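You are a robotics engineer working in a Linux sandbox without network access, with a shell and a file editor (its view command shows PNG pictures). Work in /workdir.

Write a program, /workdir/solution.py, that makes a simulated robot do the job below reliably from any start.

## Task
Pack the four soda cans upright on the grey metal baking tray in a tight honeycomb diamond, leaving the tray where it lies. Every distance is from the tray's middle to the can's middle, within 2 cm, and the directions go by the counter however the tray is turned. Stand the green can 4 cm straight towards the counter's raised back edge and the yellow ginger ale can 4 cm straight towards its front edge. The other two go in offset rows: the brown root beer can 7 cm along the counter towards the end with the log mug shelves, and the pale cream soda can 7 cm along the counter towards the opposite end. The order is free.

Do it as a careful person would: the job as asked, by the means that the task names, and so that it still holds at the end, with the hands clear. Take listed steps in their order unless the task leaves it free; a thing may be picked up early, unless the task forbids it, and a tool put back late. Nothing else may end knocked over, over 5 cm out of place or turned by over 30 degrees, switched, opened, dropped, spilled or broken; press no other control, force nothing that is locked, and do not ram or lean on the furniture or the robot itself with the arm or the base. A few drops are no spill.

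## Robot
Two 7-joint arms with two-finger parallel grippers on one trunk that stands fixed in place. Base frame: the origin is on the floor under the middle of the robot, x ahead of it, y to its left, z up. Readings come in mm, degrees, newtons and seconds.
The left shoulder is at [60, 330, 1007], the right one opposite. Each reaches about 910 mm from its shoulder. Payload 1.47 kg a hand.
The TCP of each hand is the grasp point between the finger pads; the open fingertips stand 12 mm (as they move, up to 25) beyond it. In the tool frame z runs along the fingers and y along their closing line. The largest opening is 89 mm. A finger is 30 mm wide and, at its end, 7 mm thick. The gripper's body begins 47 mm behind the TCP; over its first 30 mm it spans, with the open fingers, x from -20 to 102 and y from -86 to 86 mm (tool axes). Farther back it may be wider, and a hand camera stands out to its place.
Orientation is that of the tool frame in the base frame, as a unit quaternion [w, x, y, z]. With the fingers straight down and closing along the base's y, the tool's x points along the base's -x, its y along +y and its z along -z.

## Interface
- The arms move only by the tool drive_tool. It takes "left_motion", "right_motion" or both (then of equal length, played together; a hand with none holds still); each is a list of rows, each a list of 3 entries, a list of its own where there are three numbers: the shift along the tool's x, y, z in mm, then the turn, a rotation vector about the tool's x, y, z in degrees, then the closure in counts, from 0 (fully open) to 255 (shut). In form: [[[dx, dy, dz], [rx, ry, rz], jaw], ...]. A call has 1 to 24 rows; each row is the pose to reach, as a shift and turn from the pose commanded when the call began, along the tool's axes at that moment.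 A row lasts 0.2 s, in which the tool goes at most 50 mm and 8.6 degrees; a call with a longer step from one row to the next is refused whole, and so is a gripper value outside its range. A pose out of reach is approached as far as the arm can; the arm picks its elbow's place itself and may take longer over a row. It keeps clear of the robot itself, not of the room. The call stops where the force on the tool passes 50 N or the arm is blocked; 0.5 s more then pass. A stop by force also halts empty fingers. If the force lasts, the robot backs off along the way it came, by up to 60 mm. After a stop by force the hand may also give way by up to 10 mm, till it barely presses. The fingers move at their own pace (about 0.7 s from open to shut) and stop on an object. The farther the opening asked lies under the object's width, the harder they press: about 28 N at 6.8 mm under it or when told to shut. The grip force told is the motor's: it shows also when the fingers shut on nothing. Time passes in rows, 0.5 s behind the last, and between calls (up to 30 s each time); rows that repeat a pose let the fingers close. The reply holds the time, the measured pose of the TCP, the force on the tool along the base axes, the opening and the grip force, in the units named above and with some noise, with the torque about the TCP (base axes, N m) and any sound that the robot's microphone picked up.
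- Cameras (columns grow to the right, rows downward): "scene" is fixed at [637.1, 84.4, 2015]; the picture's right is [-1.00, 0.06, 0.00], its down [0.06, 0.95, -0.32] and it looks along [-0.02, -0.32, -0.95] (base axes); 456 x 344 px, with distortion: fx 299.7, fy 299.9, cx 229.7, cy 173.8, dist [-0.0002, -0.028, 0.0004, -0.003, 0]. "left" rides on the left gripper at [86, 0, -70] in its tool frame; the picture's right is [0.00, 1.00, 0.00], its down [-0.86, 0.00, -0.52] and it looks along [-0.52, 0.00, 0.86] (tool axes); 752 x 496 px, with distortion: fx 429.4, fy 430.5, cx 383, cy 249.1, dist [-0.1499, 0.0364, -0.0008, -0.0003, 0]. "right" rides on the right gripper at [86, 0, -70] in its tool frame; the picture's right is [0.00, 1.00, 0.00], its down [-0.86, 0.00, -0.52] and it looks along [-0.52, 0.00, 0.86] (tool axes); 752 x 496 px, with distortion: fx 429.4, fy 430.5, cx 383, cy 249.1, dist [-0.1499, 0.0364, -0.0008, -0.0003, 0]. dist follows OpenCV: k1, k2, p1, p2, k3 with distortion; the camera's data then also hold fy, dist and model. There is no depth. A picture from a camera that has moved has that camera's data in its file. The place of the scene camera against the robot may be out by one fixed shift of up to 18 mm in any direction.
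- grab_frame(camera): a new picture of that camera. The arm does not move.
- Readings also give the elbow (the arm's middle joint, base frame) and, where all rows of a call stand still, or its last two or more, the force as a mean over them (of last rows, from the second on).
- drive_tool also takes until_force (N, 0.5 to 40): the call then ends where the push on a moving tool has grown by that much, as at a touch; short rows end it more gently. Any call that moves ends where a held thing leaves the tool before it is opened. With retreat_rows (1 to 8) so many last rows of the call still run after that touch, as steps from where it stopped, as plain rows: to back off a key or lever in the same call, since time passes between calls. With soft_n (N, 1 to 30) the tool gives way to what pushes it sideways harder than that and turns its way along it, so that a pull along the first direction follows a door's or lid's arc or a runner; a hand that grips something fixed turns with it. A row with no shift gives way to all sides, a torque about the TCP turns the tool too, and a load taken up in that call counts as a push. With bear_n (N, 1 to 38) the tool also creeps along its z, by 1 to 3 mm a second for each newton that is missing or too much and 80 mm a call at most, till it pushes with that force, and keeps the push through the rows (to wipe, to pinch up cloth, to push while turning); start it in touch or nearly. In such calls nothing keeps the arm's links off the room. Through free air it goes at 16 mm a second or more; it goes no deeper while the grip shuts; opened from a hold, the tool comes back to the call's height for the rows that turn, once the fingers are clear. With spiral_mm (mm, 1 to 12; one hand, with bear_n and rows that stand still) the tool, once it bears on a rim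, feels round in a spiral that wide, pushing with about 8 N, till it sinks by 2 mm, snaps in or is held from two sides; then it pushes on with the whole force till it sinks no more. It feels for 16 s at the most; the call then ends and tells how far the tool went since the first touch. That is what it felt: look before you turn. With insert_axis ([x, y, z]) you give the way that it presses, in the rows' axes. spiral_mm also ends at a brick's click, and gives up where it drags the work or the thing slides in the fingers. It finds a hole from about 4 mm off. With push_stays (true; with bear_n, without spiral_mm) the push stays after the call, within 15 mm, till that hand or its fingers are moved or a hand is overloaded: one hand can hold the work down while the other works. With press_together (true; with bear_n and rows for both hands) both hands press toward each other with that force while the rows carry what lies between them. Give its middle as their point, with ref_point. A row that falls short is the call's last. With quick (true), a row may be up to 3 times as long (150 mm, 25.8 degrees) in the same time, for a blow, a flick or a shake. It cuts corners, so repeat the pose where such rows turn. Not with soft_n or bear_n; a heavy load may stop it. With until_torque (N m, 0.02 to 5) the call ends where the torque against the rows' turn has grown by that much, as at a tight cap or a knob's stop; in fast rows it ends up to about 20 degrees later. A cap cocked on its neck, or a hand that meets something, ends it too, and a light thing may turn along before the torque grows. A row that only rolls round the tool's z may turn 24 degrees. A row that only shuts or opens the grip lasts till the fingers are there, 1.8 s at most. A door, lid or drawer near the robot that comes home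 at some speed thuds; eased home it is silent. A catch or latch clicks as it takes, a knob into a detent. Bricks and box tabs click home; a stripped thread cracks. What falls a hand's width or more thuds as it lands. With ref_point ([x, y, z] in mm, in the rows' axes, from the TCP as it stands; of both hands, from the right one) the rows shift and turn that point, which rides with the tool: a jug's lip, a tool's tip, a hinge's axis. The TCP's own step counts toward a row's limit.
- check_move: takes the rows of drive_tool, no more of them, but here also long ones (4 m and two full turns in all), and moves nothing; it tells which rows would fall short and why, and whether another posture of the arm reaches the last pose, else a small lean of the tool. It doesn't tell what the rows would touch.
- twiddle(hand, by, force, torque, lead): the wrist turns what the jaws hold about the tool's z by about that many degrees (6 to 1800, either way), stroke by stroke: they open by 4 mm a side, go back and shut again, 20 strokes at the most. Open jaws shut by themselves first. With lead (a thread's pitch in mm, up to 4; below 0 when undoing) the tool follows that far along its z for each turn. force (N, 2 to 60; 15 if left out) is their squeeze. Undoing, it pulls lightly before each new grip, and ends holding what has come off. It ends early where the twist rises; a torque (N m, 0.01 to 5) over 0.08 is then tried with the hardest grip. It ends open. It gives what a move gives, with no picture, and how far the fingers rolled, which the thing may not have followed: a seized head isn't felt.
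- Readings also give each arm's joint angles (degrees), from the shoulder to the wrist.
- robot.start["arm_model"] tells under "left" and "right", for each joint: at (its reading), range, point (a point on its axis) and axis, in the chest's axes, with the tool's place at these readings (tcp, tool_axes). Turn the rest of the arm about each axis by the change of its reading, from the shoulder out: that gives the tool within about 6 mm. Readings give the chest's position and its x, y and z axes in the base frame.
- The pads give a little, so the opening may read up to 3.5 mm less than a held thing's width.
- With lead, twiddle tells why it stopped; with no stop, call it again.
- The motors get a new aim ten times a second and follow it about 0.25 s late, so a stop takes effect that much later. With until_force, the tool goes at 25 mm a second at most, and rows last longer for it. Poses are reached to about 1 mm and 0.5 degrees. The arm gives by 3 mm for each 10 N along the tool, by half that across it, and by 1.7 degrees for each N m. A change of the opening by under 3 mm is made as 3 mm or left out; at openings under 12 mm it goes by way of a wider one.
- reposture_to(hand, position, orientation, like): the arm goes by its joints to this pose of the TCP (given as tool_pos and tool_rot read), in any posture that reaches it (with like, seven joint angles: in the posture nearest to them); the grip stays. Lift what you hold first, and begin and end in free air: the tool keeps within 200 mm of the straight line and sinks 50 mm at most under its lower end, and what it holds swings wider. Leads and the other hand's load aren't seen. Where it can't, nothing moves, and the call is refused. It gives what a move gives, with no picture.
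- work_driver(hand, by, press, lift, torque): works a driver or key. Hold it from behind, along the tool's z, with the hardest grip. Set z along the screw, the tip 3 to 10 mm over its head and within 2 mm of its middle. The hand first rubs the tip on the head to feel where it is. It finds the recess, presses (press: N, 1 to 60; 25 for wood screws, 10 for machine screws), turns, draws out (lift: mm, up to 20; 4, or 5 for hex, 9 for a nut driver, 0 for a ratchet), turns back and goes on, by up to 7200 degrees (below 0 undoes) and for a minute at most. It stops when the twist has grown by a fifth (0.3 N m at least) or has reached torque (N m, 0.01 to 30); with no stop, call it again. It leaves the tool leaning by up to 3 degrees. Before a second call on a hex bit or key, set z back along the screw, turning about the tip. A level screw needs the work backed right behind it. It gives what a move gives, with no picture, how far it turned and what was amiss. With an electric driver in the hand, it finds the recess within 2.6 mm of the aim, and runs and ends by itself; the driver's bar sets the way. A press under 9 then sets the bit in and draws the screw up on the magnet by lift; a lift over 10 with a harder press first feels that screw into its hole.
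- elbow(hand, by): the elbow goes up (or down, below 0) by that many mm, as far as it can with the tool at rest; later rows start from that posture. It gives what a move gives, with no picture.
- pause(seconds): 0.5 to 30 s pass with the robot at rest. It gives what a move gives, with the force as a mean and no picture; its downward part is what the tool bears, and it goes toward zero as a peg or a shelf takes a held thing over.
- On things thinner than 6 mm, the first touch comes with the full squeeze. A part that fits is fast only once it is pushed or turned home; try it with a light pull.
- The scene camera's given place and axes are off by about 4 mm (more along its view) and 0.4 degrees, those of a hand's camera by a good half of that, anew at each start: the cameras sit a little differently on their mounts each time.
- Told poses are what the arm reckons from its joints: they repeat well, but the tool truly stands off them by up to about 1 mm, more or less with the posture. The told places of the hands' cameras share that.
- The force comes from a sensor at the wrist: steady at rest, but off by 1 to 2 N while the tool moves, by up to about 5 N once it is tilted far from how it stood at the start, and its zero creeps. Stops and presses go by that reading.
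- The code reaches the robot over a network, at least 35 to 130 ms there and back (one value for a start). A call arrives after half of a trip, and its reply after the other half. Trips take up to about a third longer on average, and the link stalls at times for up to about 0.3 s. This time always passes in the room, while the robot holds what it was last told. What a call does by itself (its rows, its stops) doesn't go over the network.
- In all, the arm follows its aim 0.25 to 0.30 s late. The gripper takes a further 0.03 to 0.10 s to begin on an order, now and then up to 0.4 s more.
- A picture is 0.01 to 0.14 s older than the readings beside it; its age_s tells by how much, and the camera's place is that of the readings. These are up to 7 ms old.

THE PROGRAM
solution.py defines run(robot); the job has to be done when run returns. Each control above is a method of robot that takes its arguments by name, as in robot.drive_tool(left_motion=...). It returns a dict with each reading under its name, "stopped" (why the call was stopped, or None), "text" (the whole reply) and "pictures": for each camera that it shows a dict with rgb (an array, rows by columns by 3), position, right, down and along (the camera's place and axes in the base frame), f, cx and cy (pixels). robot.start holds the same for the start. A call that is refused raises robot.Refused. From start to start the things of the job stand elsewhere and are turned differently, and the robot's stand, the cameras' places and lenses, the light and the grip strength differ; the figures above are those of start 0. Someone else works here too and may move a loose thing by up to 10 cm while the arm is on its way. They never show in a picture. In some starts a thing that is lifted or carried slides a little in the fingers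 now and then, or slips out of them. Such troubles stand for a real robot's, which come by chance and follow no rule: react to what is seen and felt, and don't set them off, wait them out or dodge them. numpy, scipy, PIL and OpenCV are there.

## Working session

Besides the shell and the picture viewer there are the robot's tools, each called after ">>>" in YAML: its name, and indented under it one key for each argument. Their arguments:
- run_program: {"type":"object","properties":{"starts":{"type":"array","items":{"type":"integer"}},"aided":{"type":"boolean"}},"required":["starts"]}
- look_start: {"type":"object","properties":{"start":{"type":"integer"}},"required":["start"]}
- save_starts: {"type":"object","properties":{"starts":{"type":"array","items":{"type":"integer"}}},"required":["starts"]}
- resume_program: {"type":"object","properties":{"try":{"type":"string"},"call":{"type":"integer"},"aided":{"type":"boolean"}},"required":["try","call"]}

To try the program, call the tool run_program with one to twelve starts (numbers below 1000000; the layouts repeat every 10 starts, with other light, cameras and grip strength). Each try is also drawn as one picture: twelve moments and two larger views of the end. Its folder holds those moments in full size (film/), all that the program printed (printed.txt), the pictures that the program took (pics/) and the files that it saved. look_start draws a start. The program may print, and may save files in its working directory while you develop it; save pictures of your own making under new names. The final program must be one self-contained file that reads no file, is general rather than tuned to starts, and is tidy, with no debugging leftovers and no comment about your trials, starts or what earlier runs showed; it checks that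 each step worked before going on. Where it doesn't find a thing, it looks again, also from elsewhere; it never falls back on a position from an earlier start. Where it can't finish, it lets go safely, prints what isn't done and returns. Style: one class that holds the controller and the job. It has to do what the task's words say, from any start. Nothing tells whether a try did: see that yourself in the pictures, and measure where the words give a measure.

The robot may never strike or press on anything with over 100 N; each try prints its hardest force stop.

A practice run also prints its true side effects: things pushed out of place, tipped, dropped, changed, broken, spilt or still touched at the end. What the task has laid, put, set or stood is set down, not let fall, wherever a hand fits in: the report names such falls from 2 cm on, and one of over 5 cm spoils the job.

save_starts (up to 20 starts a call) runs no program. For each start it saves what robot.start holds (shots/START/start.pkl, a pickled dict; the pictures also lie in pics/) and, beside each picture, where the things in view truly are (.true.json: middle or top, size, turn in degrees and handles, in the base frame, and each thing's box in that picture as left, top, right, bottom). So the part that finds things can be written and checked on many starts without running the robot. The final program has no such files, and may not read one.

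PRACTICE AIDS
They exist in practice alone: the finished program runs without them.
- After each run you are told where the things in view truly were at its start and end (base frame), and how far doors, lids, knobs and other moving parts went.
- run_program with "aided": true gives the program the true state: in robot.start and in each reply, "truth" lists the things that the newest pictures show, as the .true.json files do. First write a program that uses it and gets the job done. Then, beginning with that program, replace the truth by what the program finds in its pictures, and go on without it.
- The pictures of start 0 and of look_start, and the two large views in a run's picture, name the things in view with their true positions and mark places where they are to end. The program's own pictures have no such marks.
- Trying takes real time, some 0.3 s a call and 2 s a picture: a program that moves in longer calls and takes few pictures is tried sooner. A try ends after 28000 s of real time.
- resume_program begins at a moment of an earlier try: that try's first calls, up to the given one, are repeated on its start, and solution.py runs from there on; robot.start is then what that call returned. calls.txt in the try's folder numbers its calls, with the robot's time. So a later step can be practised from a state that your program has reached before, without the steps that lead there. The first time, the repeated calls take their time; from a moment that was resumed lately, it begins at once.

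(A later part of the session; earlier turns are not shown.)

>>> run_program:
  starts: [1,2,3,4,5,6,7,8,9,10,11,12]
  aided: true

```text
start 1: the program ran to its end; ended at 121 s after 86 calls; force stops 0; side effects: none; picture: runs/009_start1/film.png
truly, at the start (base frame, mm): soda can middle [720.0, -183.0, 971.0], turned 0.0 degrees; baking sheet top [871.0, 119.0, 914.0], turned 90.0 degrees; soda can middle [720.0, 377.0, 971.0], turned 0.0 degrees; soda can middle [598.0, -209.0, 971.0], turned 8.0 degrees; soda can middle [613.0, 381.0, 971.0], turned -84.0 degrees
truly, at the end (base frame, mm): soda can middle [915.0, 119.0, 975.0], turned 56.0 degrees; baking sheet top [871.0, 119.0, 914.0], turned 90.0 degrees; soda can middle [828.0, 119.0, 975.0], turned 1.0 degrees; soda can middle [872.0, 193.0, 975.0], turned 24.0 degrees; soda can middle [871.0, 46.0, 975.0], turned -76.0 degrees
truly, parts that move: sideboard left drawer slides from 0 (shut) to 384 (open) mm: 0 at the start, 0 to 0 on the way, 0 at the end; coffee cabinet right drawer slides from 0 (shut) to 384 (open) mm: 0 at the start, 0 to 0 on the way, 0 at the end
 10.1] 42.8
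  down True None [ 0.  -0.2  0.1] 47.1
  grip 65.7 27.9 [-0.2, -0.1, 0.3]
  lift True None 65.7 [0.2, -0.2, -3.7] (1005.0, 0) [ 598. -208.] 49.9
  carry True None 65.7 [0.3, -0.1, -3.7] (1005.0, 1) [731. -17.] [731.  -17.  -26.5] [30.8, 26.9, -3.9, 90.9, 1.4, 17.0, 0.7] 53.2
  carry True None 65.7 [-0.1, -0.4, -3.8] (1006.0, 0) [872. 194.] [871. 193. -24.] [2.6, 44.4, 8.3, 61.6, 12.7, 31.8, -26.0] 56.9
  set False stopped in row 14 (left hand): the force on the tool changed by as much as was asked; the commanded pose now lies on the row's line, as far along as the tool got [ 0.4 -0.4  4.2] [0.4, -0.4, -1.8] 60.4
  open 76.0 [ 0.4 -0.4  4.1]
  left True [872. 193.] [871. 193.] (975.0, 0) 63.8
cream soda left (30, 32) [613. 381.   0.] [871.  45.   8.]
  hover True [25.0, -18.3, -20.5, 143.0, 51.8, -9.9, -54.0] 70.3
  down True None [ 0.4 -0.6  0.9] 74.6
  grip 65.7 27.8 [0.3, -1.1, -0.1]
  lift True None 65.7 [0.1, -0.5, -3.9] (1006.0, 0) [612. 382.] 77.7
  carry True None 65.7 [0.1, -0.6, -3.6] (1007.0, 1) [731. 227.] [731. 227.   0.] [52.7, 19.3, -46.7, 120.2, -2.5, -13.0, 18.7] 80.9
  carry True None 65.7 [0.0, -0.5, -3.7] (1006.0, 0) [871.  46.] [871.  45.   8.] [45.1, 60.9, -46.7, 53.5, 3.8, 24.3, 42.8] 84.2
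  set False stopped in row 14 (left hand): the force on the tool changed by as much as was asked; the commanded pose now lies on the row's line, as far along as the tool got [0.1 0.5 4.1] [0.5, -0.6, -1.8] 87.8
  open 76.0 [0.1 0.5 4.1]
  left True [871.  46.] [871.  45.] (975.0, 0) 91.2
ginger ale left (45, 32) [720. 377.   0.] [828. 119.   0.]
  hover True [97.0, -43.2, -85.0, 109.9, -71.2, 39.9, 39.1] 98.2
  down True None [-0.3  0.3  0.3] 102.5
  grip 66.1 28.1 [0.8, -0.7, 2.4]
  lift True None 66.1 [-0.2, -0.4, -3.6] (1005.0, 1) [720. 378.] 105.5
  carry True None 66.1 [-0.2, -0.4, -3.5] (1005.0, 0) [772. 246.] [772. 245.   0.] [131.6, -44.6, -105.0, 95.0, -80.9, 42.4, 54.5] 108.0
  carry True None 66.1 [0.1, -0.6, -3.9] (1005.0, 0) [828. 119.] [828. 119.   0.] [161.8, -55.0, -113.2, 68.5, -84.3, 53.5, 54.3] 110.5
  set False stopped in row 14 (left hand): the force on the tool changed by as much as was asked; the commanded pose now lies on the row's line, as far along as the tool got [-0.5 -0.8  4.4] [0.1, -0.7, -1.9] 114.0
  open 76.4 [-0.1 -0.4  4.5]
  left True [828. 119.] [828. 119.] (975.0, 0) 117.3
END {'green': array([1., 0.]), 'root beer': array([1., 0.]), 'cream soda': array([0., 1.]), 'ginger ale': array([0., 0.])} 120.8

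start 2: the program ran to its end; ended at 124 s after 86 calls; force stops 0; side effects: none; picture: runs/009_start2/film.png
truly, at the start (base frame, mm): soda can middle [701.0, -272.0, 971.0], turned -82.0 degrees; baking sheet top [786.0, -10.0, 914.0], turned 90.0 degrees; soda can middle [709.0, 280.0, 971.0], turned 0.0 degrees; soda can middle [579.0, -270.0, 971.0], turned 0.0 degrees; soda can middle [579.0, 270.0, 971.0], turned 0.0 degrees
truly, at the end (base frame, mm): soda can middle [830.0, -10.0, 975.0], turned -58.0 degrees; baking sheet top [786.0, -10.0, 914.0], turned 90.0 degrees; soda can middle [744.0, -10.0, 975.0], turned 8.0 degrees; soda can middle [786.0, 64.0, 975.0], turned 23.0 degrees; soda can middle [786.0, -83.0, 975.0], turned -23.0 degrees
truly, parts that move: sideboard right drawer slides from 0 (shut) to 384 (open) mm: 0 at the start, 0 to 0 on the way, 0 at the end; sideboard left drawer slides from 0 (shut) to 384 (open) mm: 0 at the start, 0 to 0 on the way, 0 at the end; coffee cabinet right drawer slides from 0 (shut) to 384 (open) mm: 0 at the start, 0 to 0 on the way, 0 at the end
28.0, 15.5] 40.7
  down True None [-0.1 -0.5 -0.1] 45.2
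  grip 65.5 28.1 [2.5, 0.7, -1.2]
  lift True None 65.5 [2.4, -0.6, -5.1] (1006.0, 0) [ 578. -270.] 48.4
  carry True None 65.5 [2.8, -0.5, -5.1] (1005.0, 0) [ 660. -132.] [ 660.875 -132.     -39.5  ] [19.0, 29.2, 21.6, 89.2, -19.4, 19.1, 10.1] 51.5
  carry True None 65.5 [2.3, -0.9, -4.3] (1006.0, 0) [786.  62.] [786.  64. -24.] [4.5, 32.1, 19.0, 84.4, -13.2, 19.8, 2.9] 55.0
  set False stopped in row 14 (left hand): the force on the tool changed by as much as was asked; the commanded pose now lies on the row's line, as far along as the tool got [0.2 0.  4.3] [3.0, -1.0, -2.7] 58.7
  open 76.0 [0.2 0.  4.4]
  left True [786.  64.] [786.  64.] (975.0, 0) 62.1
cream soda right (45, 32) [579. 270.  48.] [786. -84.  24.]
  hover True [20.1, 34.8, 40.0, 78.3, -39.7, 31.8, 23.9] 71.4
  down True None [-0.5  0.   0.2] 75.8
  grip 65.5 27.8 [2.5, -1.9, 2.7]
  lift True None 65.5 [1.2, -1.6, -1.1] (1005.0, 0) [579. 271.] 79.0
  carry True None 65.5 [1.4, -2.0, -0.8] (1004.0, 0) [652. 112.] [651.25 112.    37.5 ] [2.5, 29.8, 39.7, 93.2, -39.6, 20.9, 24.7] 82.0
  carry True None 65.5 [1.6, -2.6, -0.2] (1005.0, 0) [786. -84.] [786. -84.  24.] [-11.0, 34.9, 36.8, 85.1, -32.0, 22.8, 13.3] 85.7
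  set False stopped in row 14 (right hand): the force on the tool changed by as much as was asked; the commanded pose now lies on the row's line, as far along as the tool got [-0.3  0.6  4.8] [1.9, -2.7, 1.6] 89.3
  open 76.0 [-0.3  0.6  4.8]
  left True [786. -83.] [786. -84.] (975.0, 0) 92.7
ginger ale left (45, 32) [709. 280.  -8.] [743. -10.   0.]
  hover True [-20.3, 0.6, 24.4, 118.4, 9.4, 16.4, -12.0] 100.2
  down True None [-0.2 -0.7  0.2] 104.6
  grip 65.1 27.6 [2.0, -0.4, 0.0]
  lift True None 65.1 [2.5, -1.0, -3.7] (1005.0, 0) [709. 280.] 107.8
  carry True None 65.1 [2.3, -1.2, -3.8] (1005.0, 0) [701. 144.] [701. 144.  -8.] [4.6, 11.1, 11.4, 111.9, -29.5, 14.1, 32.7] 110.2
  carry True None 65.1 [1.9, -1.1, -3.6] (1004.0, 1) [743. -10.] [743. -10.   0.] [23.7, 32.2, 9.5, 78.5, -46.1, 37.3, 59.3] 112.9
  set False stopped in row 13 (left hand): the force on the tool changed by as much as was asked; the commanded pose now lies on the row's line, as far along as the tool got [0.9 0.2 4.6] [2.5, -1.4, -1.5] 116.4
  open 76.0 [0.9 0.2 4.7]
  left True [744. -10.] [743. -10.] (975.0, 0) 120.0
END {'green': array([1., 0.]), 'root beer': array([0., 0.]), 'cream soda': array([0., 1.]), 'ginger ale': array([1., 0.])} 123.9

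start 3: the program ran to its end; ended at 123 s after 86 calls; force stops 0; side effects: none; picture: runs/009_start3/film.png
truly, at the start (base frame, mm): soda can middle [720.0, -456.0, 971.0], turned 0.0 degrees; baking sheet top [795.0, -195.0, 914.0], turned 90.0 degrees; soda can middle [720.0, 104.0, 971.0], turned 0.0 degrees; soda can middle [600.0, -469.0, 971.0], turned -178.0 degrees; soda can middle [627.0, 99.0, 971.0], turned 176.0 degrees
truly, at the end (base frame, mm): soda can middle [839.0, -195.0, 975.0], turned 8.0 degrees; baking sheet top [795.0, -195.0, 914.0], turned 90.0 degrees; soda can middle [753.0, -195.0, 975.0], turned -32.0 degrees; soda can middle [795.0, -121.0, 975.0], turned -178.0 degrees; soda can middle [795.0, -269.0, 975.0], turned 167.0 degrees
truly, parts that move: sideboard right drawer slides from 0 (shut) to 384 (open) mm: 0 at the start, 0 to 0 on the way, 0 at the end; sideboard left drawer slides from 0 (shut) to 384 (open) mm: 0 at the start, 0 to 0 on the way, 0 at the end
down True None [0.6 0.3 0.4] 43.4
  grip 66.1 27.7 [0.0, 0.0, 0.0]
  lift True None 66.1 [0.3, -0.5, -3.9] (1006.0, 0) [ 599. -470.] 47.2
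  carry True None 66.1 [0.4, -1.0, -4.0] (1006.0, 0) [ 739. -304.] [ 739. -303.   -8.] [5.7, 12.9, -4.0, 109.3, -25.6, 14.6, 32.6] 50.8
  carry True None 66.1 [0.3, 0.0, -3.7] (1006.0, 0) [ 795. -120.] [ 795. -121.  -16.] [26.3, 33.6, -7.1, 75.7, -35.8, 38.8, 59.3] 54.1
  set False stopped in row 14 (right hand): the force on the tool changed by as much as was asked; the commanded pose now lies on the row's line, as far along as the tool got [ 0.2 -0.2  4.3] [0.5, -0.5, -1.8] 57.8
  open 76.4 [ 0.2 -0.2  4.3]
  left True [ 795. -121.] [ 795. -121.] (975.0, 0) 61.3
cream soda right (45, 32) [627.  99.  32.] [ 795. -269.   24.]
  hover True [43.9, 12.2, -6.8, 104.0, -8.5, 19.5, 12.7] 69.2
  down True None [ 0.7 -0.1 -0.3] 73.6
  grip 66.1 27.1 [0.2, -0.3, -0.9]
  lift True None 66.1 [0.3, 0.3, -4.3] (1006.0, 1) [626.  98.] 76.9
  carry True None 66.1 [0.2, 0.1, -4.1] (1007.0, 0) [697. -73.] [697. -73.  24.] [25.5, 14.0, -3.4, 109.0, 7.2, 12.2, -7.8] 80.0
  carry True None 66.1 [0.5, 0.2, -4.2] (1005.0, 0) [ 795. -270.] [ 795. -269.   24.] [-2.3, 24.8, 6.1, 91.4, 31.7, 24.4, -46.1] 83.5
  set False stopped in row 14 (right hand): the force on the tool changed by as much as was asked; the commanded pose now lies on the row's line, as far along as the tool got [ 0.6 -0.4  4.3] [0.3, 0.3, -2.3] 87.2
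  open 76.4 [-0.2  0.6  4.4]
  left True [ 795. -269.] [ 795. -269.] (975.0, 0) 90.7
ginger ale right (45, 32) [720. 104.  32.] [ 752. -195.    0.]
  hover True [9.9, 31.5, 30.9, 80.1, -30.9, 28.9, 20.0] 98.7
  down True None [-0.   0.   0.4] 103.1
  grip 65.5 28.2 [0.3, -0.1, -0.4]
  lift True None 65.5 [0.4, 0.6, -4.4] (1005.0, 0) [720. 104.] 106.4
  carry True None 65.5 [0.5, 0.1, -4.9] (1005.0, 0) [710. -41.] [710. -41.  24.] [-4.2, 21.2, 30.1, 101.8, -28.9, 15.9, 20.8] 109.2
  carry True None 65.5 [0.4, -0.1, -4.3] (1006.0, 0) [ 753. -196.] [ 752. -195.    0.] [-4.6, 18.7, 17.7, 101.0, -39.3, 20.6, 42.0] 112.2
  set False stopped in row 14 (right hand): the force on the tool changed by as much as was asked; the commanded pose now lies on the row's line, as far along as the tool got [0.8 0.3 5. ] [0.4, 0.0, -2.7] 116.0
  open 76.4 [0.8 0.3 5. ]
  left True [ 753. -195.] [ 752. -195.] (975.0, 0) 119.5
END {'green': array([1., 0.]), 'root beer': array([0., 0.]), 'cream soda': array([0., 0.]), 'ginger ale': array([1., 0.])} 122.7

start 4: the program ran to its end; ended at 118 s after 86 calls; force stops 0; side effects: none; picture: runs/009_start4/film.png
truly, at the start (base frame, mm): soda can middle [720.0, -245.0, 971.0], turned 0.0 degrees; baking sheet top [762.0, 23.0, 914.0], turned 90.0 degrees; soda can middle [720.0, 315.0, 971.0], turned 0.0 degrees; soda can middle [590.0, -235.0, 971.0], turned 0.0 degrees; soda can middle [580.0, 296.0, 971.0], turned -97.0 degrees
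truly, at the end (base frame, mm): soda can middle [805.0, 23.0, 975.0], turned 25.0 degrees; soda can middle [719.0, 22.0, 975.0], turned 0.0 degrees; soda can middle [762.0, 97.0, 975.0], turned 24.0 degrees; soda can middle [763.0, -49.0, 975.0], turned -122.0 degrees
truly, parts that move: sideboard left drawer slides from 0 (shut) to 384 (open) mm: 0 at the start, 0 to 0 on the way, 0 at the end; sideboard right drawer slides from 0 (shut) to 384 (open) mm: 0 at the start, 0 to 0 on the way, 0 at the end; coffee cabinet right drawer slides from 0 (shut) to 384 (open) mm: 0 at the start, 0 to 0 on the way, 0 at the end
8, 24.6, 8.4] 39.1
  down True None [ 0.7 -0.   0.6] 43.5
  grip 65.6 24.2 [-0.4, -0.2, -0.1]
  lift True None 65.6 [0.0, 0.0, -3.9] (1004.0, 1) [ 590. -234.] 46.6
  carry True None 65.6 [0.0, 0.2, -3.6] (1005.0, 0) [650. -85.] [650.  -85.  -34.5] [21.7, 21.0, 14.3, 99.9, -15.5, 15.0, 11.7] 49.2
  carry True None 65.6 [0.2, -0.2, -4.0] (1005.0, 0) [762.  98.] [762.  97. -24.] [2.3, 25.0, 17.9, 94.6, -4.4, 17.0, -5.1] 52.6
  set False stopped in row 14 (left hand): the force on the tool changed by as much as was asked; the commanded pose now lies on the row's line, as far along as the tool got [ 0.1 -0.4  4.9] [0.2, 0.3, -2.1] 56.3
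  open 76.4 [-0.1 -0.5  5.3]
  left True [762.  97.] [762.  97.] (975.0, 0) 59.7
cream soda right (45, 32) [580. 296.  48.] [762. -51.  24.]
  hover True [26.5, 38.5, 36.2, 70.9, -39.1, 34.2, 24.0] 67.8
  down True None [ 0.2 -1.  -0.1] 72.0
  grip 66.0 23.7 [-0.1, -0.2, -0.2]
  lift True None 66.0 [-0.4, -0.7, -3.8] (1006.0, 1) [580. 296.] 75.1
  carry True None 66.0 [-0.1, -0.8, -4.3] (1007.0, 0) [623. 132.] [622.875 131.     40.   ] [6.7, 26.4, 36.7, 96.5, -37.0, 19.1, 24.7] 77.8
  carry True None 66.0 [0.2, -0.9, -3.8] (1006.0, 1) [764. -50.] [762. -51.  24.] [-7.1, 31.9, 34.4, 88.6, -32.4, 21.1, 17.3] 81.0
  set False stopped in row 14 (right hand): the force on the tool changed by as much as was asked; the commanded pose now lies on the row's line, as far along as the tool got [0.5 0.6 4. ] [-0.2, -0.4, -2.1] 84.5
  open 75.6 [0.5 0.6 4. ]
  left True [763. -49.] [762. -51.] (975.0, 0) 87.9
ginger ale left (45, 32) [720. 315.   0.] [719.  23.   0.]
  hover True [-24.7, 2.6, 26.2, 116.4, -6.4, 16.3, 6.3] 94.3
  down True None [-0.1 -0.3 -0.2] 98.7
  grip 66.0 24.3 [1.3, -0.3, 0.2]
  lift True None 66.0 [0.3, 0.1, -3.7] (1006.0, 0) [720. 315.] 101.8
  carry True None 66.0 [0.3, 0.1, -3.8] (1006.0, 0) [678. 177.] [677. 177.   0.] [-7.4, 6.1, 21.7, 116.9, -42.3, 17.4, 49.5] 104.3
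  carry True None 66.0 [0.1, 0.2, -3.5] (1005.0, 0) [719.  22.] [719.  23.   0.] [7.4, 26.3, 26.8, 89.4, -56.9, 37.3, 65.6] 106.9
  set False stopped in row 14 (left hand): the force on the tool changed by as much as was asked; the commanded pose now lies on the row's line, as far along as the tool got [ 0.4 -0.3  4.1] [0.4, -0.1, -2.0] 110.5
  open 76.4 [ 0.4 -0.2  4. ]
  left True [719.  22.] [719.  23.] (975.0, 0) 113.8
END {'green': array([0., 0.]), 'root beer': array([0., 0.]), 'cream soda': array([1., 2.]), 'ginger ale': array([ 0., -1.])} 117.3

start 5: the program ran to its end; ended at 117 s after 86 calls; force stops 0; side effects: none; picture: runs/009_start5/film.png
truly, at the start (base frame, mm): soda can middle [720.0, -255.0, 971.0], turned 0.0 degrees; baking sheet top [763.0, 26.0, 914.0], turned 90.0 degrees; soda can middle [731.0, 294.0, 971.0], turned -95.0 degrees; soda can middle [590.0, -245.0, 971.0], turned 0.0 degrees; soda can middle [595.0, 310.0, 971.0], turned -2.0 degrees
truly, at the end (base frame, mm): soda can middle [806.0, 26.0, 975.0], turned 24.0 degrees; soda can middle [721.0, 26.0, 975.0], turned -87.0 degrees; soda can middle [764.0, 100.0, 975.0], turned 24.0 degrees; soda can middle [765.0, -48.0, 975.0], turned -26.0 degrees
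truly, parts that move: sideboard left drawer slides from 0 (shut) to 384 (open) mm: 0 at the start, 0 to 0 on the way, 0 at the end; sideboard right drawer slides from 0 (shut) to 384 (open) mm: 0 at the start, 0 to 0 on the way, 0 at the end; coffee cabinet right drawer slides from 0 (shut) to 384 (open) mm: 0 at the start, 0 to 0 on the way, 0 at the end
, 21.9, 83.8, -18.4, 26.0, 10.3] 38.4
  down True None [-0.6 -0.   0. ] 42.8
  grip 65.5 27.6 [1.1, 0.4, 0.2]
  lift True None 65.5 [0.7, 0.6, -3.3] (1006.0, 0) [ 589. -245.] 45.9
  carry True None 65.5 [0.9, 0.6, -4.1] (1007.0, 1) [674. -81.] [673.75 -82.   -32.5 ] [21.9, 24.3, 13.3, 94.6, -18.2, 17.5, 14.5] 48.7
  carry True None 65.5 [0.3, 0.9, -4.0] (1005.0, 0) [762.  99.] [763. 100. -24.] [0.9, 25.0, 19.2, 95.0, -5.7, 16.6, -4.1] 52.0
  set False stopped in row 14 (left hand): the force on the tool changed by as much as was asked; the commanded pose now lies on the row's line, as far along as the tool got [ 0.5 -0.6  4.1] [0.6, 0.9, -2.4] 55.4
  open 76.0 [ 0.  -0.7  4.4]
  left True [764. 100.] [763. 100.] (975.0, 0) 58.8
cream soda right (45, 32) [595. 310.  48.] [763. -48.  24.]
  hover True [31.6, 42.6, 31.4, 62.8, -35.6, 36.1, 20.3] 67.1
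  down True None [-0.9 -0.1  0.5] 71.4
  grip 65.5 27.7 [0.9, 0.5, 1.3]
  lift True None 65.5 [1.1, 0.1, -2.9] (1005.0, 0) [595. 310.] 74.5
  carry True None 65.5 [0.8, 0.2, -2.6] (1004.0, 1) [638. 148.] [637. 148.  40.] [12.9, 29.6, 31.4, 90.8, -33.8, 20.3, 22.3] 77.2
  carry True None 65.5 [1.0, -0.2, -2.9] (1006.0, 1) [764. -48.] [763. -48.  24.] [-3.2, 30.9, 29.9, 88.4, -29.0, 20.6, 16.0] 80.8
  set False stopped in row 14 (right hand): the force on the tool changed by as much as was asked; the commanded pose now lies on the row's line, as far along as the tool got [-0.1 -0.1  4.9] [1.0, 0.3, -0.8] 84.3
  open 76.3 [-0.4 -0.   5.3]
  left True [765. -48.] [763. -48.] (975.0, 0) 87.7
ginger ale left (45, 32) [731. 294.  -8.] [720.  26.   0.]
  hover True [-16.0, 4.9, 19.1, 113.5, 8.1, 17.3, -12.5] 94.2
  down True None [ 0.1 -0.1  0. ] 98.5
  grip 66.0 27.8 [0.1, 0.1, -1.4]
  lift True None 66.0 [0.5, 0.6, -5.1] (1006.0, 0) [731. 294.] 101.6
  carry True None 66.0 [0.0, 0.3, -5.0] (1005.0, 0) [678. 167.] [678. 166.  -8.] [5.1, 5.8, 9.0, 119.0, -25.2, 11.6, 28.3] 104.0
  carry True None 66.0 [0.0, 0.5, -5.1] (1006.0, 0) [720.  27.] [720.  26.   0.] [23.7, 23.6, 5.4, 91.2, -44.9, 31.1, 60.1] 106.7
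  set False stopped in row 14 (left hand): the force on the tool changed by as much as was asked; the commanded pose now lies on the row's line, as far along as the tool got [0.9 0.2 4.2] [0.3, 0.4, -3.1] 110.2
  open 76.3 [ 0.1 -0.2  4.3]
  left True [721.  26.] [720.  26.] (975.0, 0) 113.6
END {'green': array([0., 0.]), 'root beer': array([1., 0.]), 'cream soda': array([2., 0.]), 'ginger ale': array([1., 0.])} 117.2

start 6: the program ran to its end; ended at 240 s after 180 calls; force stops 0; side effects: baking sheet was pushed out of place; picture: runs/009_start6/film.png
truly, at the start (base frame, mm): soda can middle [720.0, -259.0, 971.0], turned 0.0 degrees; baking sheet top [812.0, 28.0, 914.0], turned 90.0 degrees; soda can middle [720.0, 301.0, 971.0], turned 0.0 degrees; soda can middle [607.0, -247.0, 971.0], turned 9.0 degrees; soda can middle [607.0, 306.0, 971.0], turned -99.0 degrees
truly, at the end (base frame, mm): soda can middle [878.0, -96.0, 975.0], turned 41.0 degrees; baking sheet top [835.0, -97.0, 914.0], turned 113.0 degrees; soda can middle [757.0, 24.0, 975.0], turned -7.0 degrees; soda can middle [789.0, 143.0, 971.0], turned 82.0 degrees; soda can middle [884.0, -337.0, 971.0], turned -140.0 degrees
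truly, parts that move: sideboard left drawer slides from 0 (shut) to 384 (open) mm: 0 at the start, 0 to 0 on the way, 0 at the end; sideboard right drawer slides from 0 (shut) to 384 (open) mm: 0 at the start, 0 to 0 on the way, 0 at the end; coffee cabinet right drawer slides from 0 (shut) to 384 (open) mm: 0 at the start, 0 to 0 on the way, 0 at the end
 down True None [-0.1 -0.4  0. ] 170.9
  grip 66.0 20.2 [-0.2, 0.1, 0.1]
  lift True None 66.0 [0.2, 0.0, -3.4] (1010.0, 0) [ 863. -163.] 173.9
  carry True None 66.0 [-0.1, 0.2, -3.5] (1011.0, 1) [ 869. -238.] [ 869.  -239.     8.5] [8.6, 38.5, -2.8, 75.5, 9.9, 15.9, -9.8] 176.7
  carry True None 66.0 [0.2, 0.2, -3.6] (1010.0, 0) [ 882. -336.] [ 883. -337.    0.] [4.3, 41.0, -6.6, 71.3, 10.3, 18.5, -6.8] 178.8
  set False stopped in row 16 (right hand): the force on the tool changed by as much as was asked; the commanded pose now lies on the row's line, as far along as the tool got [ 0.8 -0.2 -4. ] [0.1, 0.7, -0.5] 183.0
  open 75.6 [ 0.8 -0.2 -3.9]
  left True [ 884. -337.] [ 883. -337.] (971.0, 0) 186.5
root beer left (50, 21) [806. -29. -40.] [787. 143. -16.]
  hover True [16.8, 42.8, 11.2, 54.6, 5.0, 44.7, -20.0] 194.4
  down True None [0.1 0.3 0.5] 198.5
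  grip 65.2 19.9 [0.9, -0.4, 2.3]
  lift True None 65.2 [0.4, -0.7, -3.7] (1008.0, 1) [806. -29.] 201.3
  carry True None 65.2 [0.1, -0.8, -3.7] (1010.0, 1) [843.  45.] [842.125  45.    -16.5  ] [21.6, 49.9, -2.4, 47.8, -0.9, 42.4, 4.5] 203.5
  carry True None 65.2 [0.2, -0.7, -3.4] (1009.0, 1) [787. 142.] [787. 143. -16.] [14.5, 26.9, -0.2, 85.4, 2.0, 27.8, -3.1] 205.5
  set False stopped in row 16 (left hand): the force on the tool changed by as much as was asked; the commanded pose now lies on the row's line, as far along as the tool got [ 0.6 -0.2 -3.3] [0.6, -0.6, -0.6] 209.6
  open 76.0 [ 0.6 -0.2 -3.3]
  left True [789. 143.] [787. 143.] (971.0, 0) 213.0
green right (40, 32) [875. -80.  16.] [878. -97.  16.]
  hover True [14.7, 41.6, 3.9, 63.4, -6.5, 25.2, 4.8] 220.2
  down True None [-0.4 -0.3  2.3] 224.3
  grip 65.5 19.7 [-0.5, 0.1, 0.1]
  lift True None 65.5 [0.0, -0.1, -3.6] (1006.0, 0) [874. -79.] 227.3
  carry True None 65.5 [-0.2, 0.1, -3.5] (1008.0, 0) [875. -80.] [875. -80.  16.] [15.2, 49.3, 3.2, 57.1, -6.8, 23.6, 4.9] 228.4
  carry True None 65.5 [0.2, 0.0, -3.6] (1008.0, 0) [878. -96.] [878. -97.  16.] [13.4, 48.4, 4.2, 58.8, -6.0, 22.6, 3.6] 229.6
  set False stopped in row 15 (right hand): the force on the tool changed by as much as was asked; the commanded pose now lies on the row's line, as far along as the tool got [-0.3  0.4  2.6] [-0.3, 0.1, -1.0] 233.3
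  open 76.3 [-0.4  0.4  2.5]
  left True [878. -96.] [878. -97.] (975.0, 0) 236.8
END {'green': array([0., 1.]), 'root beer': array([-46., 166.]), 'cream soda': array([  49., -166.]), 'ginger ale': array([-35., 121.])} 240.4

start 7: the program ran to its end; ended at 119 s after 86 calls; force stops 0; side effects: none; picture: runs/009_start7/film.png
truly, at the start (base frame, mm): soda can middle [720.0, -459.0, 971.0], turned 0.0 degrees; baking sheet top [730.0, -175.0, 914.0], turned 90.0 degrees; soda can middle [720.0, 101.0, 971.0], turned 0.0 degrees; soda can middle [591.0, -485.0, 971.0], turned 92.0 degrees; soda can middle [590.0, 91.0, 971.0], turned 0.0 degrees
truly, at the end (base frame, mm): soda can middle [774.0, -175.0, 975.0], turned 0.0 degrees; baking sheet top [730.0, -175.0, 914.0], turned 90.0 degrees; soda can middle [687.0, -174.0, 975.0], turned -32.0 degrees; soda can middle [730.0, -100.0, 975.0], turned 95.0 degrees; soda can middle [730.0, -249.0, 975.0], turned -16.0 degrees
truly, parts that move: sideboard right drawer slides from 0 (shut) to 384 (open) mm: 0 at the start, 0 to 0 on the way, 0 at the end; sideboard left drawer slides from 0 (shut) to 384 (open) mm: 0 at the start, 0 to 0 on the way, 0 at the end
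42.0
  grip 66.0 28.3 [-0.1, -0.8, 0.7]
  lift True None 66.0 [0.3, -0.2, -2.8] (1004.0, 0) [ 590. -483.] 45.6
  carry True None 66.0 [0.2, -0.2, -3.2] (1004.0, 1) [ 688. -296.] [ 688. -297.   -8.] [24.2, 4.4, -22.0, 120.2, -28.2, 13.1, 36.0] 49.1
  carry True None 65.6 [-0.1, -0.1, -3.0] (1002.0, 0) [ 729. -100.] [ 730. -101.  -16.] [43.7, 23.9, -22.8, 92.0, -34.8, 35.0, 65.2] 52.3
  set False stopped in row 12 (right hand): the force on the tool changed by as much as was asked; the commanded pose now lies on the row's line, as far along as the tool got [ 1.  -0.3  8.1] [-0.1, -0.3, -1.3] 55.7
  open 76.5 [ 1.  -0.3  8.1]
  left True [ 730. -100.] [ 730. -101.] (975.0, 0) 59.2
cream soda right (45, 32) [590.  91.  40.] [ 730. -249.   24.]
  hover True [81.5, 7.9, -44.1, 111.8, 18.6, 18.1, -15.5] 66.6
  down True None [ 0.7 -1.1 -0.3] 71.0
  grip 66.0 28.0 [0.2, -0.4, 0.4]
  lift True None 66.0 [0.5, -0.1, -3.2] (1006.0, 0) [590.  91.] 74.3
  carry True None 66.0 [0.3, -0.2, -3.3] (1006.0, 0) [632. -66.] [632. -67.  24.] [78.2, 6.4, -52.8, 122.2, 17.5, 9.2, -12.7] 77.2
  carry True None 66.0 [0.0, -0.3, -3.5] (1005.0, 0) [ 730. -249.] [ 730. -249.   24.] [49.6, 19.1, -49.5, 105.2, 60.9, 29.7, -62.6] 80.4
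  set False stopped in row 14 (right hand): the force on the tool changed by as much as was asked; the commanded pose now lies on the row's line, as far along as the tool got [ 0.5 -0.6  3.9] [0.2, -0.2, -1.7] 84.1
  open 76.5 [ 0.6 -0.5  3.8]
  left True [ 730. -249.] [ 730. -249.] (975.0, 0) 87.6
ginger ale right (45, 32) [720. 101.  32.] [ 687. -175.    0.]
  hover True [45.3, 28.4, -15.2, 81.9, 12.0, 25.7, -5.9] 95.3
  down True None [-0.2 -0.3  0.2] 99.7
  grip 65.6 27.6 [-0.5, -0.6, 0.7]
  lift True None 65.6 [0.1, 0.1, -3.6] (1006.0, 0) [719. 102.] 102.9
  carry True None 65.6 [0.3, 0.0, -3.5] (1005.0, 1) [650. -20.] [649.375 -21.     26.5  ] [44.2, 10.7, -16.6, 114.2, 8.3, 10.8, -4.8] 105.5
  carry True None 65.6 [0.1, -0.2, -3.9] (1006.0, 0) [ 687. -174.] [ 687. -175.    0.] [45.3, 8.1, -32.2, 116.4, -26.8, 14.4, 38.8] 108.6
  set False stopped in row 14 (right hand): the force on the tool changed by as much as was asked; the commanded pose now lies on the row's line, as far along as the tool got [ 0.1 -0.5  4.2] [0.7, 0.0, -2.4] 112.3
  open 76.5 [ 0.  -0.5  4.3]
  left True [ 687. -174.] [ 687. -175.] (975.0, 0) 115.8
END {'green': array([1., 0.]), 'root beer': array([0., 1.]), 'cream soda': array([0., 0.]), 'ginger ale': array([0., 1.])} 118.8

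start 8: the program ran to its end; ended at 122 s after 86 calls; force stops 0; side effects: none; picture: runs/009_start8/film.png
truly, at the start (base frame, mm): soda can middle [720.0, -242.0, 971.0], turned 0.0 degrees; baking sheet top [801.0, 54.0, 914.0], turned 90.0 degrees; soda can middle [709.0, 302.0, 971.0], turned -172.0 degrees; soda can middle [590.0, -232.0, 971.0], turned 0.0 degrees; soda can middle [590.0, 308.0, 971.0], turned 0.0 degrees
truly, at the end (base frame, mm): soda can middle [844.0, 54.0, 975.0], turned 24.0 degrees; baking sheet top [801.0, 54.0, 914.0], turned 90.0 degrees; soda can middle [759.0, 53.0, 975.0], turned -172.0 degrees; soda can middle [803.0, 128.0, 975.0], turned 24.0 degrees; soda can middle [802.0, -19.0, 975.0], turned -24.0 degrees
truly, parts that move: sideboard left drawer slides from 0 (shut) to 384 (open) mm: 0 at the start, 0 to 0 on the way, 0 at the end; sideboard right drawer slides from 0 (shut) to 384 (open) mm: 0 at the start, 0 to 0 on the way, 0 at the end; coffee cabinet right drawer slides from 0 (shut) to 384 (open) mm: 0 at the start, 0 to 0 on the way, 0 at the end
own True None [-0.4  0.8  0.2] 46.5
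  grip 65.5 27.8 [-0.6, -0.9, 2.1]
  lift True None 65.5 [-1.1, -0.4, -3.4] (1004.0, 0) [ 590. -233.] 49.7
  carry True None 65.5 [-1.4, -1.2, -3.5] (1006.0, 0) [675. -68.] [674.125 -68.    -32.   ] [19.3, 23.0, 14.8, 96.8, -17.4, 16.4, 13.3] 52.8
  carry True None 65.5 [-1.5, -1.1, -3.5] (1006.0, 0) [802. 127.] [801. 128. -24.] [-3.0, 31.5, 21.6, 85.8, -5.3, 20.0, -8.7] 56.1
  set False stopped in row 14 (left hand): the force on the tool changed by as much as was asked; the commanded pose now lies on the row's line, as far along as the tool got [0.2 0.2 5. ] [-1.3, -0.9, -1.9] 59.7
  open 76.3 [0.  0.2 5.1]
  left True [803. 128.] [801. 128.] (975.0, 0) 63.1
cream soda right (45, 32) [590. 308.  48.] [801. -20.  24.]
  hover True [-98.3, -49.8, 124.0, 62.9, 54.4, 41.8, -21.3] 71.4
  down True None [-0.3 -0.9 -0.7] 75.8
  grip 65.5 27.8 [-0.7, 0.8, 0.1]
  lift True None 65.5 [-0.7, 0.6, -3.8] (1006.0, 0) [590. 309.] 78.9
  carry True None 65.5 [-0.2, 0.5, -3.7] (1006.0, 0) [640. 148.] [638.25 148.    40.  ] [-97.5, -39.7, 123.6, 87.2, 60.6, 31.0, -36.5] 81.7
  carry True None 65.5 [-0.6, -0.2, -3.4] (1007.0, 0) [802. -20.] [801. -20.  24.] [-124.2, -50.7, 124.4, 69.0, 63.2, 38.7, -32.6] 85.0
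  set False stopped in row 14 (right hand): the force on the tool changed by as much as was asked; the commanded pose now lies on the row's line, as far along as the tool got [0.5 0.7 3.5] [-0.7, 0.7, -1.5] 88.7
  open 76.1 [0.5 0.7 3.5]
  left True [802. -19.] [801. -20.] (975.0, 0) 92.1
ginger ale left (45, 32) [709. 302.   0.] [758.  54.   0.]
  hover True [-41.5, 0.6, 44.2, 118.4, -7.8, 16.3, 9.0] 98.8
  down True None [-0.5  0.7 -0.1] 103.1
  grip 65.3 27.3 [-1.5, -1.3, 0.1]
  lift True None 65.3 [-0.9, -1.6, -3.7] (1005.0, 0) [709. 302.] 106.8
  carry True None 65.3 [-1.2, -1.0, -3.8] (1006.0, 0) [717. 194.] [716. 194.   0.] [-19.4, 13.8, 33.2, 109.1, -47.4, 19.8, 49.3] 108.9
  carry True None 65.3 [-1.1, -1.0, -4.1] (1007.0, 0) [758.  54.] [758.  54.   0.] [0.1, 31.8, 32.9, 83.5, -58.9, 38.3, 61.3] 111.5
  set False stopped in row 14 (left hand): the force on the tool changed by as much as was asked; the commanded pose now lies on the row's line, as far along as the tool got [ 0.8 -0.3  3.9] [-0.7, -1.8, -2.4] 115.1
  open 75.6 [ 0.8 -0.2  4. ]
  left True [759.  53.] [758.  54.] (975.0, 0) 118.5
END {'green': array([0., 0.]), 'root beer': array([2., 0.]), 'cream soda': array([1., 1.]), 'ginger ale': array([ 1., -1.])} 122.0

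start 9: the program ran to its end; ended at 113 s after 86 calls; force stops 0; side effects: none; picture: runs/009_start9/film.png
truly, at the start (base frame, mm): soda can middle [720.0, -497.0, 971.0], turned 0.0 degrees; baking sheet top [762.0, -223.0, 914.0], turned 90.0 degrees; soda can middle [698.0, 41.0, 971.0], turned 82.0 degrees; soda can middle [590.0, -487.0, 971.0], turned 0.0 degrees; soda can middle [590.0, 53.0, 971.0], turned 0.0 degrees
truly, at the end (base frame, mm): soda can middle [804.0, -223.0, 975.0], turned 16.0 degrees; baking sheet top [762.0, -223.0, 914.0], turned 90.0 degrees; soda can middle [728.0, -218.0, 975.0], turned 66.0 degrees; soda can middle [762.0, -149.0, 975.0], turned -8.0 degrees; soda can middle [762.0, -297.0, 975.0], turned -8.0 degrees
truly, parts that move: sideboard right drawer slides from 0 (shut) to 384 (open) mm: 0 at the start, 0 to 0 on the way, 0 at the end; sideboard left drawer slides from 0 (shut) to 384 (open) mm: 0 at the start, 0 to 0 on the way, 0 at the end
 0.5 -0.1] 41.9
  grip 65.9 28.1 [0.1, -1.2, 0.2]
  lift True None 65.9 [0.5, -0.4, -3.9] (1005.0, 1) [ 589. -486.] 44.9
  carry True None 65.9 [0.2, -0.7, -3.5] (1005.0, 0) [ 705. -331.] [ 706. -331.   -8.] [1.6, 6.8, -2.4, 117.7, -23.5, 11.6, 28.2] 48.0
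  carry True None 65.9 [0.4, -0.4, -3.8] (1005.0, 1) [ 762. -149.] [ 762. -149.  -24.] [25.0, 27.4, -4.3, 83.6, -43.7, 43.7, 71.4] 51.5
  set False stopped in row 14 (right hand): the force on the tool changed by as much as was asked; the commanded pose now lies on the row's line, as far along as the tool got [0.6 0.3 4.4] [0.5, -0.2, -1.7] 55.0
  open 76.5 [0.6 0.3 4.4]
  left True [ 762. -149.] [ 762. -149.] (975.0, 0) 58.3
cream soda right (45, 32) [590.  53.  32.] [ 762. -297.   24.]
  hover True [47.6, 1.5, -11.8, 117.5, -10.3, 16.3, 12.8] 65.5
  down True None [-0.5  0.1 -0.4] 69.7
  grip 65.6 27.8 [0.3, -0.3, 0.4]
  lift True None 65.6 [0.2, -0.5, -3.4] (1006.0, 0) [590.  53.] 72.7
  carry True None 65.6 [0.1, -0.6, -3.5] (1006.0, 0) [ 665. -115.] [ 664. -115.   24.] [26.8, 5.9, -6.5, 119.3, 17.1, 10.4, -19.2] 75.6
  carry True None 65.6 [0.0, -1.0, -3.3] (1007.0, 0) [ 762. -297.] [ 762. -297.   24.] [11.2, 18.6, -12.3, 98.8, 47.2, 27.5, -58.6] 78.6
  set False stopped in row 14 (right hand): the force on the tool changed by as much as was asked; the commanded pose now lies on the row's line, as far along as the tool got [0.1 0.3 4.1] [0.3, -0.5, -1.7] 82.3
  open 76.5 [-0.4 -0.4  4. ]
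  left True [ 762. -297.] [ 762. -297.] (975.0, 0) 85.6
ginger ale right (45, 32) [698.  41.  24.] [ 719. -223.    0.]
  hover True [7.7, 19.1, 26.3, 95.8, -30.5, 24.3, 28.5] 92.3
  down True None [ 0.3 -0.   0.2] 96.6
  grip 65.9 27.8 [0.1, -0.6, 0.3]
  lift True None 65.9 [0.1, -0.3, -3.4] (1005.0, 0) [698.  40.] 99.4
  carry True None 65.6 [0.4, -0.5, -2.7] (987.0, 3) [694. -77.] [686.625 -83.     21.5  ] [-7.1, 13.3, 28.8, 111.8, -21.4, 12.2, 16.2] 101.8
  carry True None 65.6 [0.4, -0.7, -3.3] (987.0, 3) [ 728. -221.] [ 719. -223.    0.] [-6.2, 11.4, 15.7, 111.2, -34.7, 15.7, 38.0] 104.5
  set False stopped in row 7 (right hand): the force on the tool changed by as much as was asked; the commanded pose now lies on the row's line, as far along as the tool got [ 0.   0.6 24.4] [0.7, -0.4, -1.8] 106.5
  open 76.0 [-0.4  0.4 24.5]
  left True [ 728. -218.] [ 719. -223.] (975.0, 0) 109.7
END {'green': array([-1.,  0.]), 'root beer': array([0., 0.]), 'cream soda': array([0., 0.]), 'ginger ale': array([9., 5.])} 112.5

start 10: the program ran to its end; ended at 121 s after 86 calls; force stops 0; side effects: none; picture: runs/009_start10/film.png
truly, at the start (base frame, mm): soda can middle [720.0, -408.0, 971.0], turned 0.0 degrees; baking sheet top [819.0, -131.0, 914.0], turned 90.0 degrees; soda can middle [720.0, 152.0, 971.0], turned 0.0 degrees; soda can middle [599.0, -410.0, 971.0], turned -9.0 degrees; soda can middle [602.0, 165.0, 971.0], turned -8.0 degrees
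truly, at the end (base frame, mm): soda can middle [862.0, -131.0, 975.0], turned 14.0 degrees; baking sheet top [819.0, -131.0, 914.0], turned 90.0 degrees; soda can middle [777.0, -131.0, 975.0], turned -31.0 degrees; soda can middle [820.0, -58.0, 975.0], turned -18.0 degrees; soda can middle [819.0, -205.0, 975.0], turned -24.0 degrees
truly, parts that move: sideboard right drawer slides from 0 (shut) to 384 (open) mm: 0 at the start, 0 to 0 on the way, 0 at the end; sideboard left drawer slides from 0 (shut) to 384 (open) mm: 0 at the start, 0 to 0 on the way, 0 at the end; coffee cabinet right drawer slides from 0 (shut) to 384 (open) mm: 0 at the start, 0 to 0 on the way, 0 at the end
0.2 -0.   0.3] 42.3
  grip 65.9 28.0 [-0.1, -0.2, 0.3]
  lift True None 65.9 [0.0, 0.0, -3.8] (1006.0, 0) [ 599. -410.] 45.5
  carry True None 65.9 [0.0, 0.0, -3.8] (1005.0, 0) [ 758. -240.] [ 757.75 -239.      0.  ] [6.8, 16.9, -1.3, 106.9, -31.7, 7.6, 35.3] 48.9
  carry True None 65.9 [-0.1, 0.1, -3.9] (1006.0, 0) [819. -56.] [819. -57. -16.] [31.4, 44.9, -8.7, 59.6, -39.2, 43.2, 64.6] 52.2
  set False stopped in row 14 (right hand): the force on the tool changed by as much as was asked; the commanded pose now lies on the row's line, as far along as the tool got [ 0.4 -0.5  4.5] [-0.2, 0.0, -1.9] 55.8
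  open 75.5 [ 0.4 -0.6  4.5]
  left True [820. -58.] [819. -57.] (975.0, 0) 59.2
cream soda right (45, 32) [602. 165.  40.] [ 819. -205.   24.]
  hover True [56.0, 16.8, -14.6, 98.3, 3.7, 20.5, 0.9] 67.8
  down True None [ 0.5  0.  -0.1] 72.2
  grip 65.6 27.6 [-0.6, -0.4, 0.2]
  lift True None 65.6 [0.0, 0.0, -3.6] (1006.0, 0) [602. 164.] 75.3
  carry True None 65.6 [-0.1, 0.0, -3.6] (1005.0, 1) [678.  -9.] [679.   -9.   26.5] [41.0, 16.3, -14.0, 106.7, 9.5, 12.6, -5.3] 78.3
  carry True None 65.6 [-0.2, 0.2, -3.5] (1006.0, 0) [ 819. -204.] [ 819. -205.   24.] [10.9, 30.8, -3.8, 82.6, 30.8, 25.8, -38.6] 81.8
  set False stopped in row 14 (right hand): the force on the tool changed by as much as was asked; the commanded pose now lies on the row's line, as far along as the tool got [ 0.6 -0.   4.2] [0.3, 0.2, -1.6] 85.5
  open 76.2 [-0.2  0.5  4. ]
  left True [ 819. -205.] [ 819. -205.] (975.0, 0) 88.9
ginger ale right (45, 32) [720. 152.  32.] [ 776. -131.    0.]
  hover True [22.6, 36.3, 20.8, 70.1, -27.2, 32.6, 20.5] 96.8
  down True None [-0.6  0.4  0.2] 101.0
  grip 65.6 27.6 [-0.8, -0.4, 0.1]
  lift True None 65.6 [0.2, 0.1, -3.8] (1005.0, 0) [720. 152.] 104.5
  carry True None 65.6 [0.5, 0.0, -3.6] (1006.0, 0) [730.  22.] [729.625  23.     26.5  ] [10.7, 28.9, 20.1, 88.9, -23.8, 19.9, 17.0] 106.8
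  carry True None 65.6 [-0.3, 0.0, -3.6] (1006.0, 0) [ 775. -130.] [ 776. -131.    0.] [15.8, 25.3, 1.5, 90.5, -32.8, 24.0, 42.5] 109.9
  set False stopped in row 14 (right hand): the force on the tool changed by as much as was asked; the commanded pose now lies on the row's line, as far along as the tool got [0.5 0.1 4.5] [0.0, 0.1, -1.5] 113.5
  open 76.5 [-0.4  0.2  4.3]
  left True [ 777. -131.] [ 776. -131.] (975.0, 0) 116.9
END {'green': array([0., 0.]), 'root beer': array([ 1., -1.]), 'cream soda': array([0., 0.]), 'ginger ale': array([1., 0.])} 120.4

start 11: the program ran to its end; ended at 121 s after 86 calls; force stops 0; side effects: none; picture: runs/009_start11/film.png
truly, at the start (base frame, mm): soda can middle [720.0, -183.0, 971.0], turned 0.0 degrees; baking sheet top [871.0, 119.0, 914.0], turned 90.0 degrees; soda can middle [720.0, 377.0, 971.0], turned 0.0 degrees; soda can middle [598.0, -209.0, 971.0], turned 8.0 degrees; soda can middle [613.0, 381.0, 971.0], turned -84.0 degrees
truly, at the end (base frame, mm): soda can middle [915.0, 119.0, 975.0], turned 52.0 degrees; baking sheet top [871.0, 119.0, 914.0], turned 90.0 degrees; soda can middle [827.0, 119.0, 975.0], turned -3.0 degrees; soda can middle [872.0, 193.0, 975.0], turned 24.0 degrees; soda can middle [871.0, 45.0, 975.0], turned -74.0 degrees
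truly, parts that move: sideboard left drawer slides from 0 (shut) to 384 (open) mm: 0 at the start, 0 to 0 on the way, 0 at the end; coffee cabinet right drawer slides from 0 (shut) to 384 (open) mm: 0 at the start, 0 to 0 on the way, 0 at the end
42.7
  down True None [0.  0.3 0.4] 47.0
  grip 65.7 27.8 [-1.8, -1.9, 0.3]
  lift True None 65.7 [-1.6, -2.1, -3.6] (1005.0, 0) [ 598. -210.] 50.1
  carry True None 65.7 [-1.5, -1.9, -3.8] (1006.0, 0) [732. -17.] [731.  -17.  -26.5] [28.7, 27.0, -1.4, 90.2, -0.4, 18.0, 1.2] 53.4
  carry True None 65.7 [-1.4, -1.6, -3.9] (1005.0, 0) [871. 194.] [871. 193. -24.] [1.0, 43.9, 10.8, 63.0, 10.8, 30.7, -25.5] 57.1
  set False stopped in row 14 (left hand): the force on the tool changed by as much as was asked; the commanded pose now lies on the row's line, as far along as the tool got [0.5 0.2 4.5] [-0.9, -1.6, -1.9] 60.7
  open 76.0 [0.5 0.1 4.5]
  left True [872. 193.] [871. 193.] (975.0, 0) 64.1
cream soda left (30, 32) [613. 381.   0.] [871.  45.   8.]
  hover True [24.2, -17.7, -19.0, 141.5, 58.9, -9.6, -60.4] 70.5
  down True None [ 0.  -1.   0.1] 74.8
  grip 65.7 28.5 [-1.4, -1.8, -0.8]
  lift True None 65.7 [-1.3, -1.3, -4.9] (1006.0, 0) [613. 381.] 77.9
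  carry True None 65.7 [-1.4, -1.8, -4.8] (1006.0, 1) [732. 227.] [731. 227.   0.] [53.5, 19.6, -48.0, 120.3, -5.2, -13.1, 21.4] 80.8
  carry True None 65.7 [-1.0, -1.1, -5.2] (1005.0, 0) [871.  45.] [871.  45.   8.] [45.3, 61.1, -47.1, 53.6, 4.3, 24.2, 42.1] 84.1
  set False stopped in row 13 (left hand): the force on the tool changed by as much as was asked; the commanded pose now lies on the row's line, as far along as the tool got [0.  0.2 6.4] [-0.8, -1.6, -3.1] 87.5
  open 76.0 [-0.6 -0.1  6.5]
  left True [871.  45.] [871.  45.] (975.0, 0) 90.9
ginger ale left (45, 32) [720. 377.   0.] [828. 119.   0.]
  hover True [96.9, -41.6, -85.9, 110.1, -69.4, 38.1, 38.5] 98.1
  down True None [ 0.4 -0.3  0.4] 102.4
  grip 65.9 27.9 [-1.4, -0.7, -1.1]
  lift True None 65.9 [-0.8, -0.9, -4.7] (1005.0, 0) [719. 377.] 105.8
  carry True None 65.9 [-1.0, -1.1, -4.7] (1001.0, 0) [770. 245.] [772. 245.   0.] [132.2, -43.5, -106.3, 94.8, -78.9, 41.3, 53.3] 108.3
  carry True None 65.9 [-1.3, -0.9, -4.4] (1003.0, 0) [828. 118.] [828. 119.   0.] [162.4, -54.4, -114.6, 68.1, -83.1, 52.7, 54.3] 110.8
  set False stopped in row 13 (left hand): the force on the tool changed by as much as was asked; the commanded pose now lies on the row's line, as far along as the tool got [0.1 0.  8.1] [-1.3, -1.1, -2.9] 114.1
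  open 76.4 [-0.2  0.6  7.9]
  left True [827. 119.] [828. 119.] (975.0, 0) 117.5
END {'green': array([1., 0.]), 'root beer': array([1., 0.]), 'cream soda': array([0., 0.]), 'ginger ale': array([-1.,  0.])} 121.0

start 12: the program crashed; ended at 96 s after 66 calls; force stops 0; side effects: baking sheet was pushed out of place; picture: runs/009_start12/film.png
truly, at the start (base frame, mm): soda can middle [701.0, -272.0, 971.0], turned -82.0 degrees; baking sheet top [786.0, -10.0, 914.0], turned 90.0 degrees; soda can middle [709.0, 280.0, 971.0], turned 0.0 degrees; soda can middle [579.0, -270.0, 971.0], turned 0.0 degrees; soda can middle [579.0, 270.0, 971.0], turned 0.0 degrees
truly, at the end (base frame, mm): soda can middle [1047.0, -202.0, 975.0], turned -39.0 degrees; baking sheet top [1005.0, -215.0, 914.0], turned 109.0 degrees; soda can middle [709.0, 280.0, 971.0], turned 0.0 degrees; soda can middle [980.0, -145.0, 975.0], turned 40.0 degrees; soda can middle [795.0, -74.0, 971.0], turned -25.0 degrees
truly, parts that move: sideboard right drawer slides from 0 (shut) to 384 (open) mm: 0 at the start, 0 to 0 on the way, 0 at the end; sideboard left drawer slides from 0 (shut) to 384 (open) mm: 0 at the start, 0 to 0 on the way, 0 at the end; coffee cabinet right drawer slides from 0 (shut) to 384 (open) mm: 0 at the start, 0 to 0 on the way, 0 at the end
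 29.4, 21.9, 88.8, -19.9, 19.4, 10.1] 52.3
  carry True None 65.2 [0.0, -0.3, -4.1] (1003.0, 0) [785.  65.] [786.  64. -24.] [4.5, 31.8, 18.8, 84.9, -13.7, 19.8, 3.8] 55.8
  set False stopped in row 14 (left hand): the force on the tool changed by as much as was asked; the commanded pose now lies on the row's line, as far along as the tool got [-0.3  0.2  6.2] [0.1, -0.3, -1.8] 59.5
  open 75.6 [-0.3  0.1  6.2]
  left True [785.  65.] [786.  64.] (975.0, 0) 63.1
cream soda right (45, 32) [579. 270.  48.] [786. -84.  24.]
  hover True [19.6, 35.0, 40.8, 78.2, -40.4, 31.9, 24.5] 71.8
  down True None [ 0.1 -0.6  0.6] 76.3
  grip 65.6 27.5 [0.6, 0.2, -0.1]
  lift True None 65.6 [0.9, -0.2, -3.8] (981.0, 2) [580. 270.] 79.7
   moved green [830. -11.] {'name': 'soda can', 'centre': [868.0, -56.0, 975.0], 'size': [66.0, 66.0, 122.0], 'yaw': -55.0, 'tilt': 0, 'foot_top_z': [914.0, 1036.0]}
   moved root beer [785.  65.] {'name': 'soda can', 'centre': [819.0, 17.0, 975.0], 'size': [66.0, 66.0, 122.0], 'yaw': 25.0, 'tilt': 0, 'foot_top_z': [914.0, 1036.0]}
  carry True None 65.2 [-1.1, 2.5, -1.3] (984.0, 14) [656. 122.] [651.25 112.    37.5 ] [2.8, 29.4, 39.6, 93.4, -38.1, 20.6, 24.0] 82.8
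   moved root beer [819.  17.] {'name': 'soda can', 'centre': [1047.0, -202.0, 975.0], 'size': [66.0, 66.0, 122.0], 'yaw': -39.0, 'tilt': 0, 'foot_top_z': [914.0, 1036.0]}
   moved green [868. -56.] {'name': 'soda can', 'centre': [980.0, -145.0, 975.0], 'size': [66.0, 66.0, 122.0], 'yaw': 40.0, 'tilt': 0, 'foot_top_z': [914.0, 1036.0]}
  carry True None 65.2 [-1.9, 2.0, -1.4] (983.0, 12) [792. -81.] [786. -84.  24.] [-11.8, 34.8, 37.8, 85.3, -33.0, 23.3, 13.9] 86.4
  set False stopped in row 5 (right hand): the force on the tool changed by as much as was asked; the commanded pose now lies on the row's line, as far along as the tool got [-1.  -0.8 29.8] [1.1, 0.1, -4.0] 88.3
  open 76.0 [-1.  -0.1 30.2]
  left True [795. -74.] [786. -84.] (971.0, 0) 91.5
Traceback (most recent call last):
  File "solution.py", line 452, in run
    CanPacker(robot).run()
    ~~~~~~~~~~~~~~~~~~~~^^
  File "solution.py", line 444, in run
    print(name, m.hand, m.grip, m.path[0].round(), m.path[-1].round())
                ^^^^^^
AttributeError: 'NoneType' object has no attribute 'hand'
```

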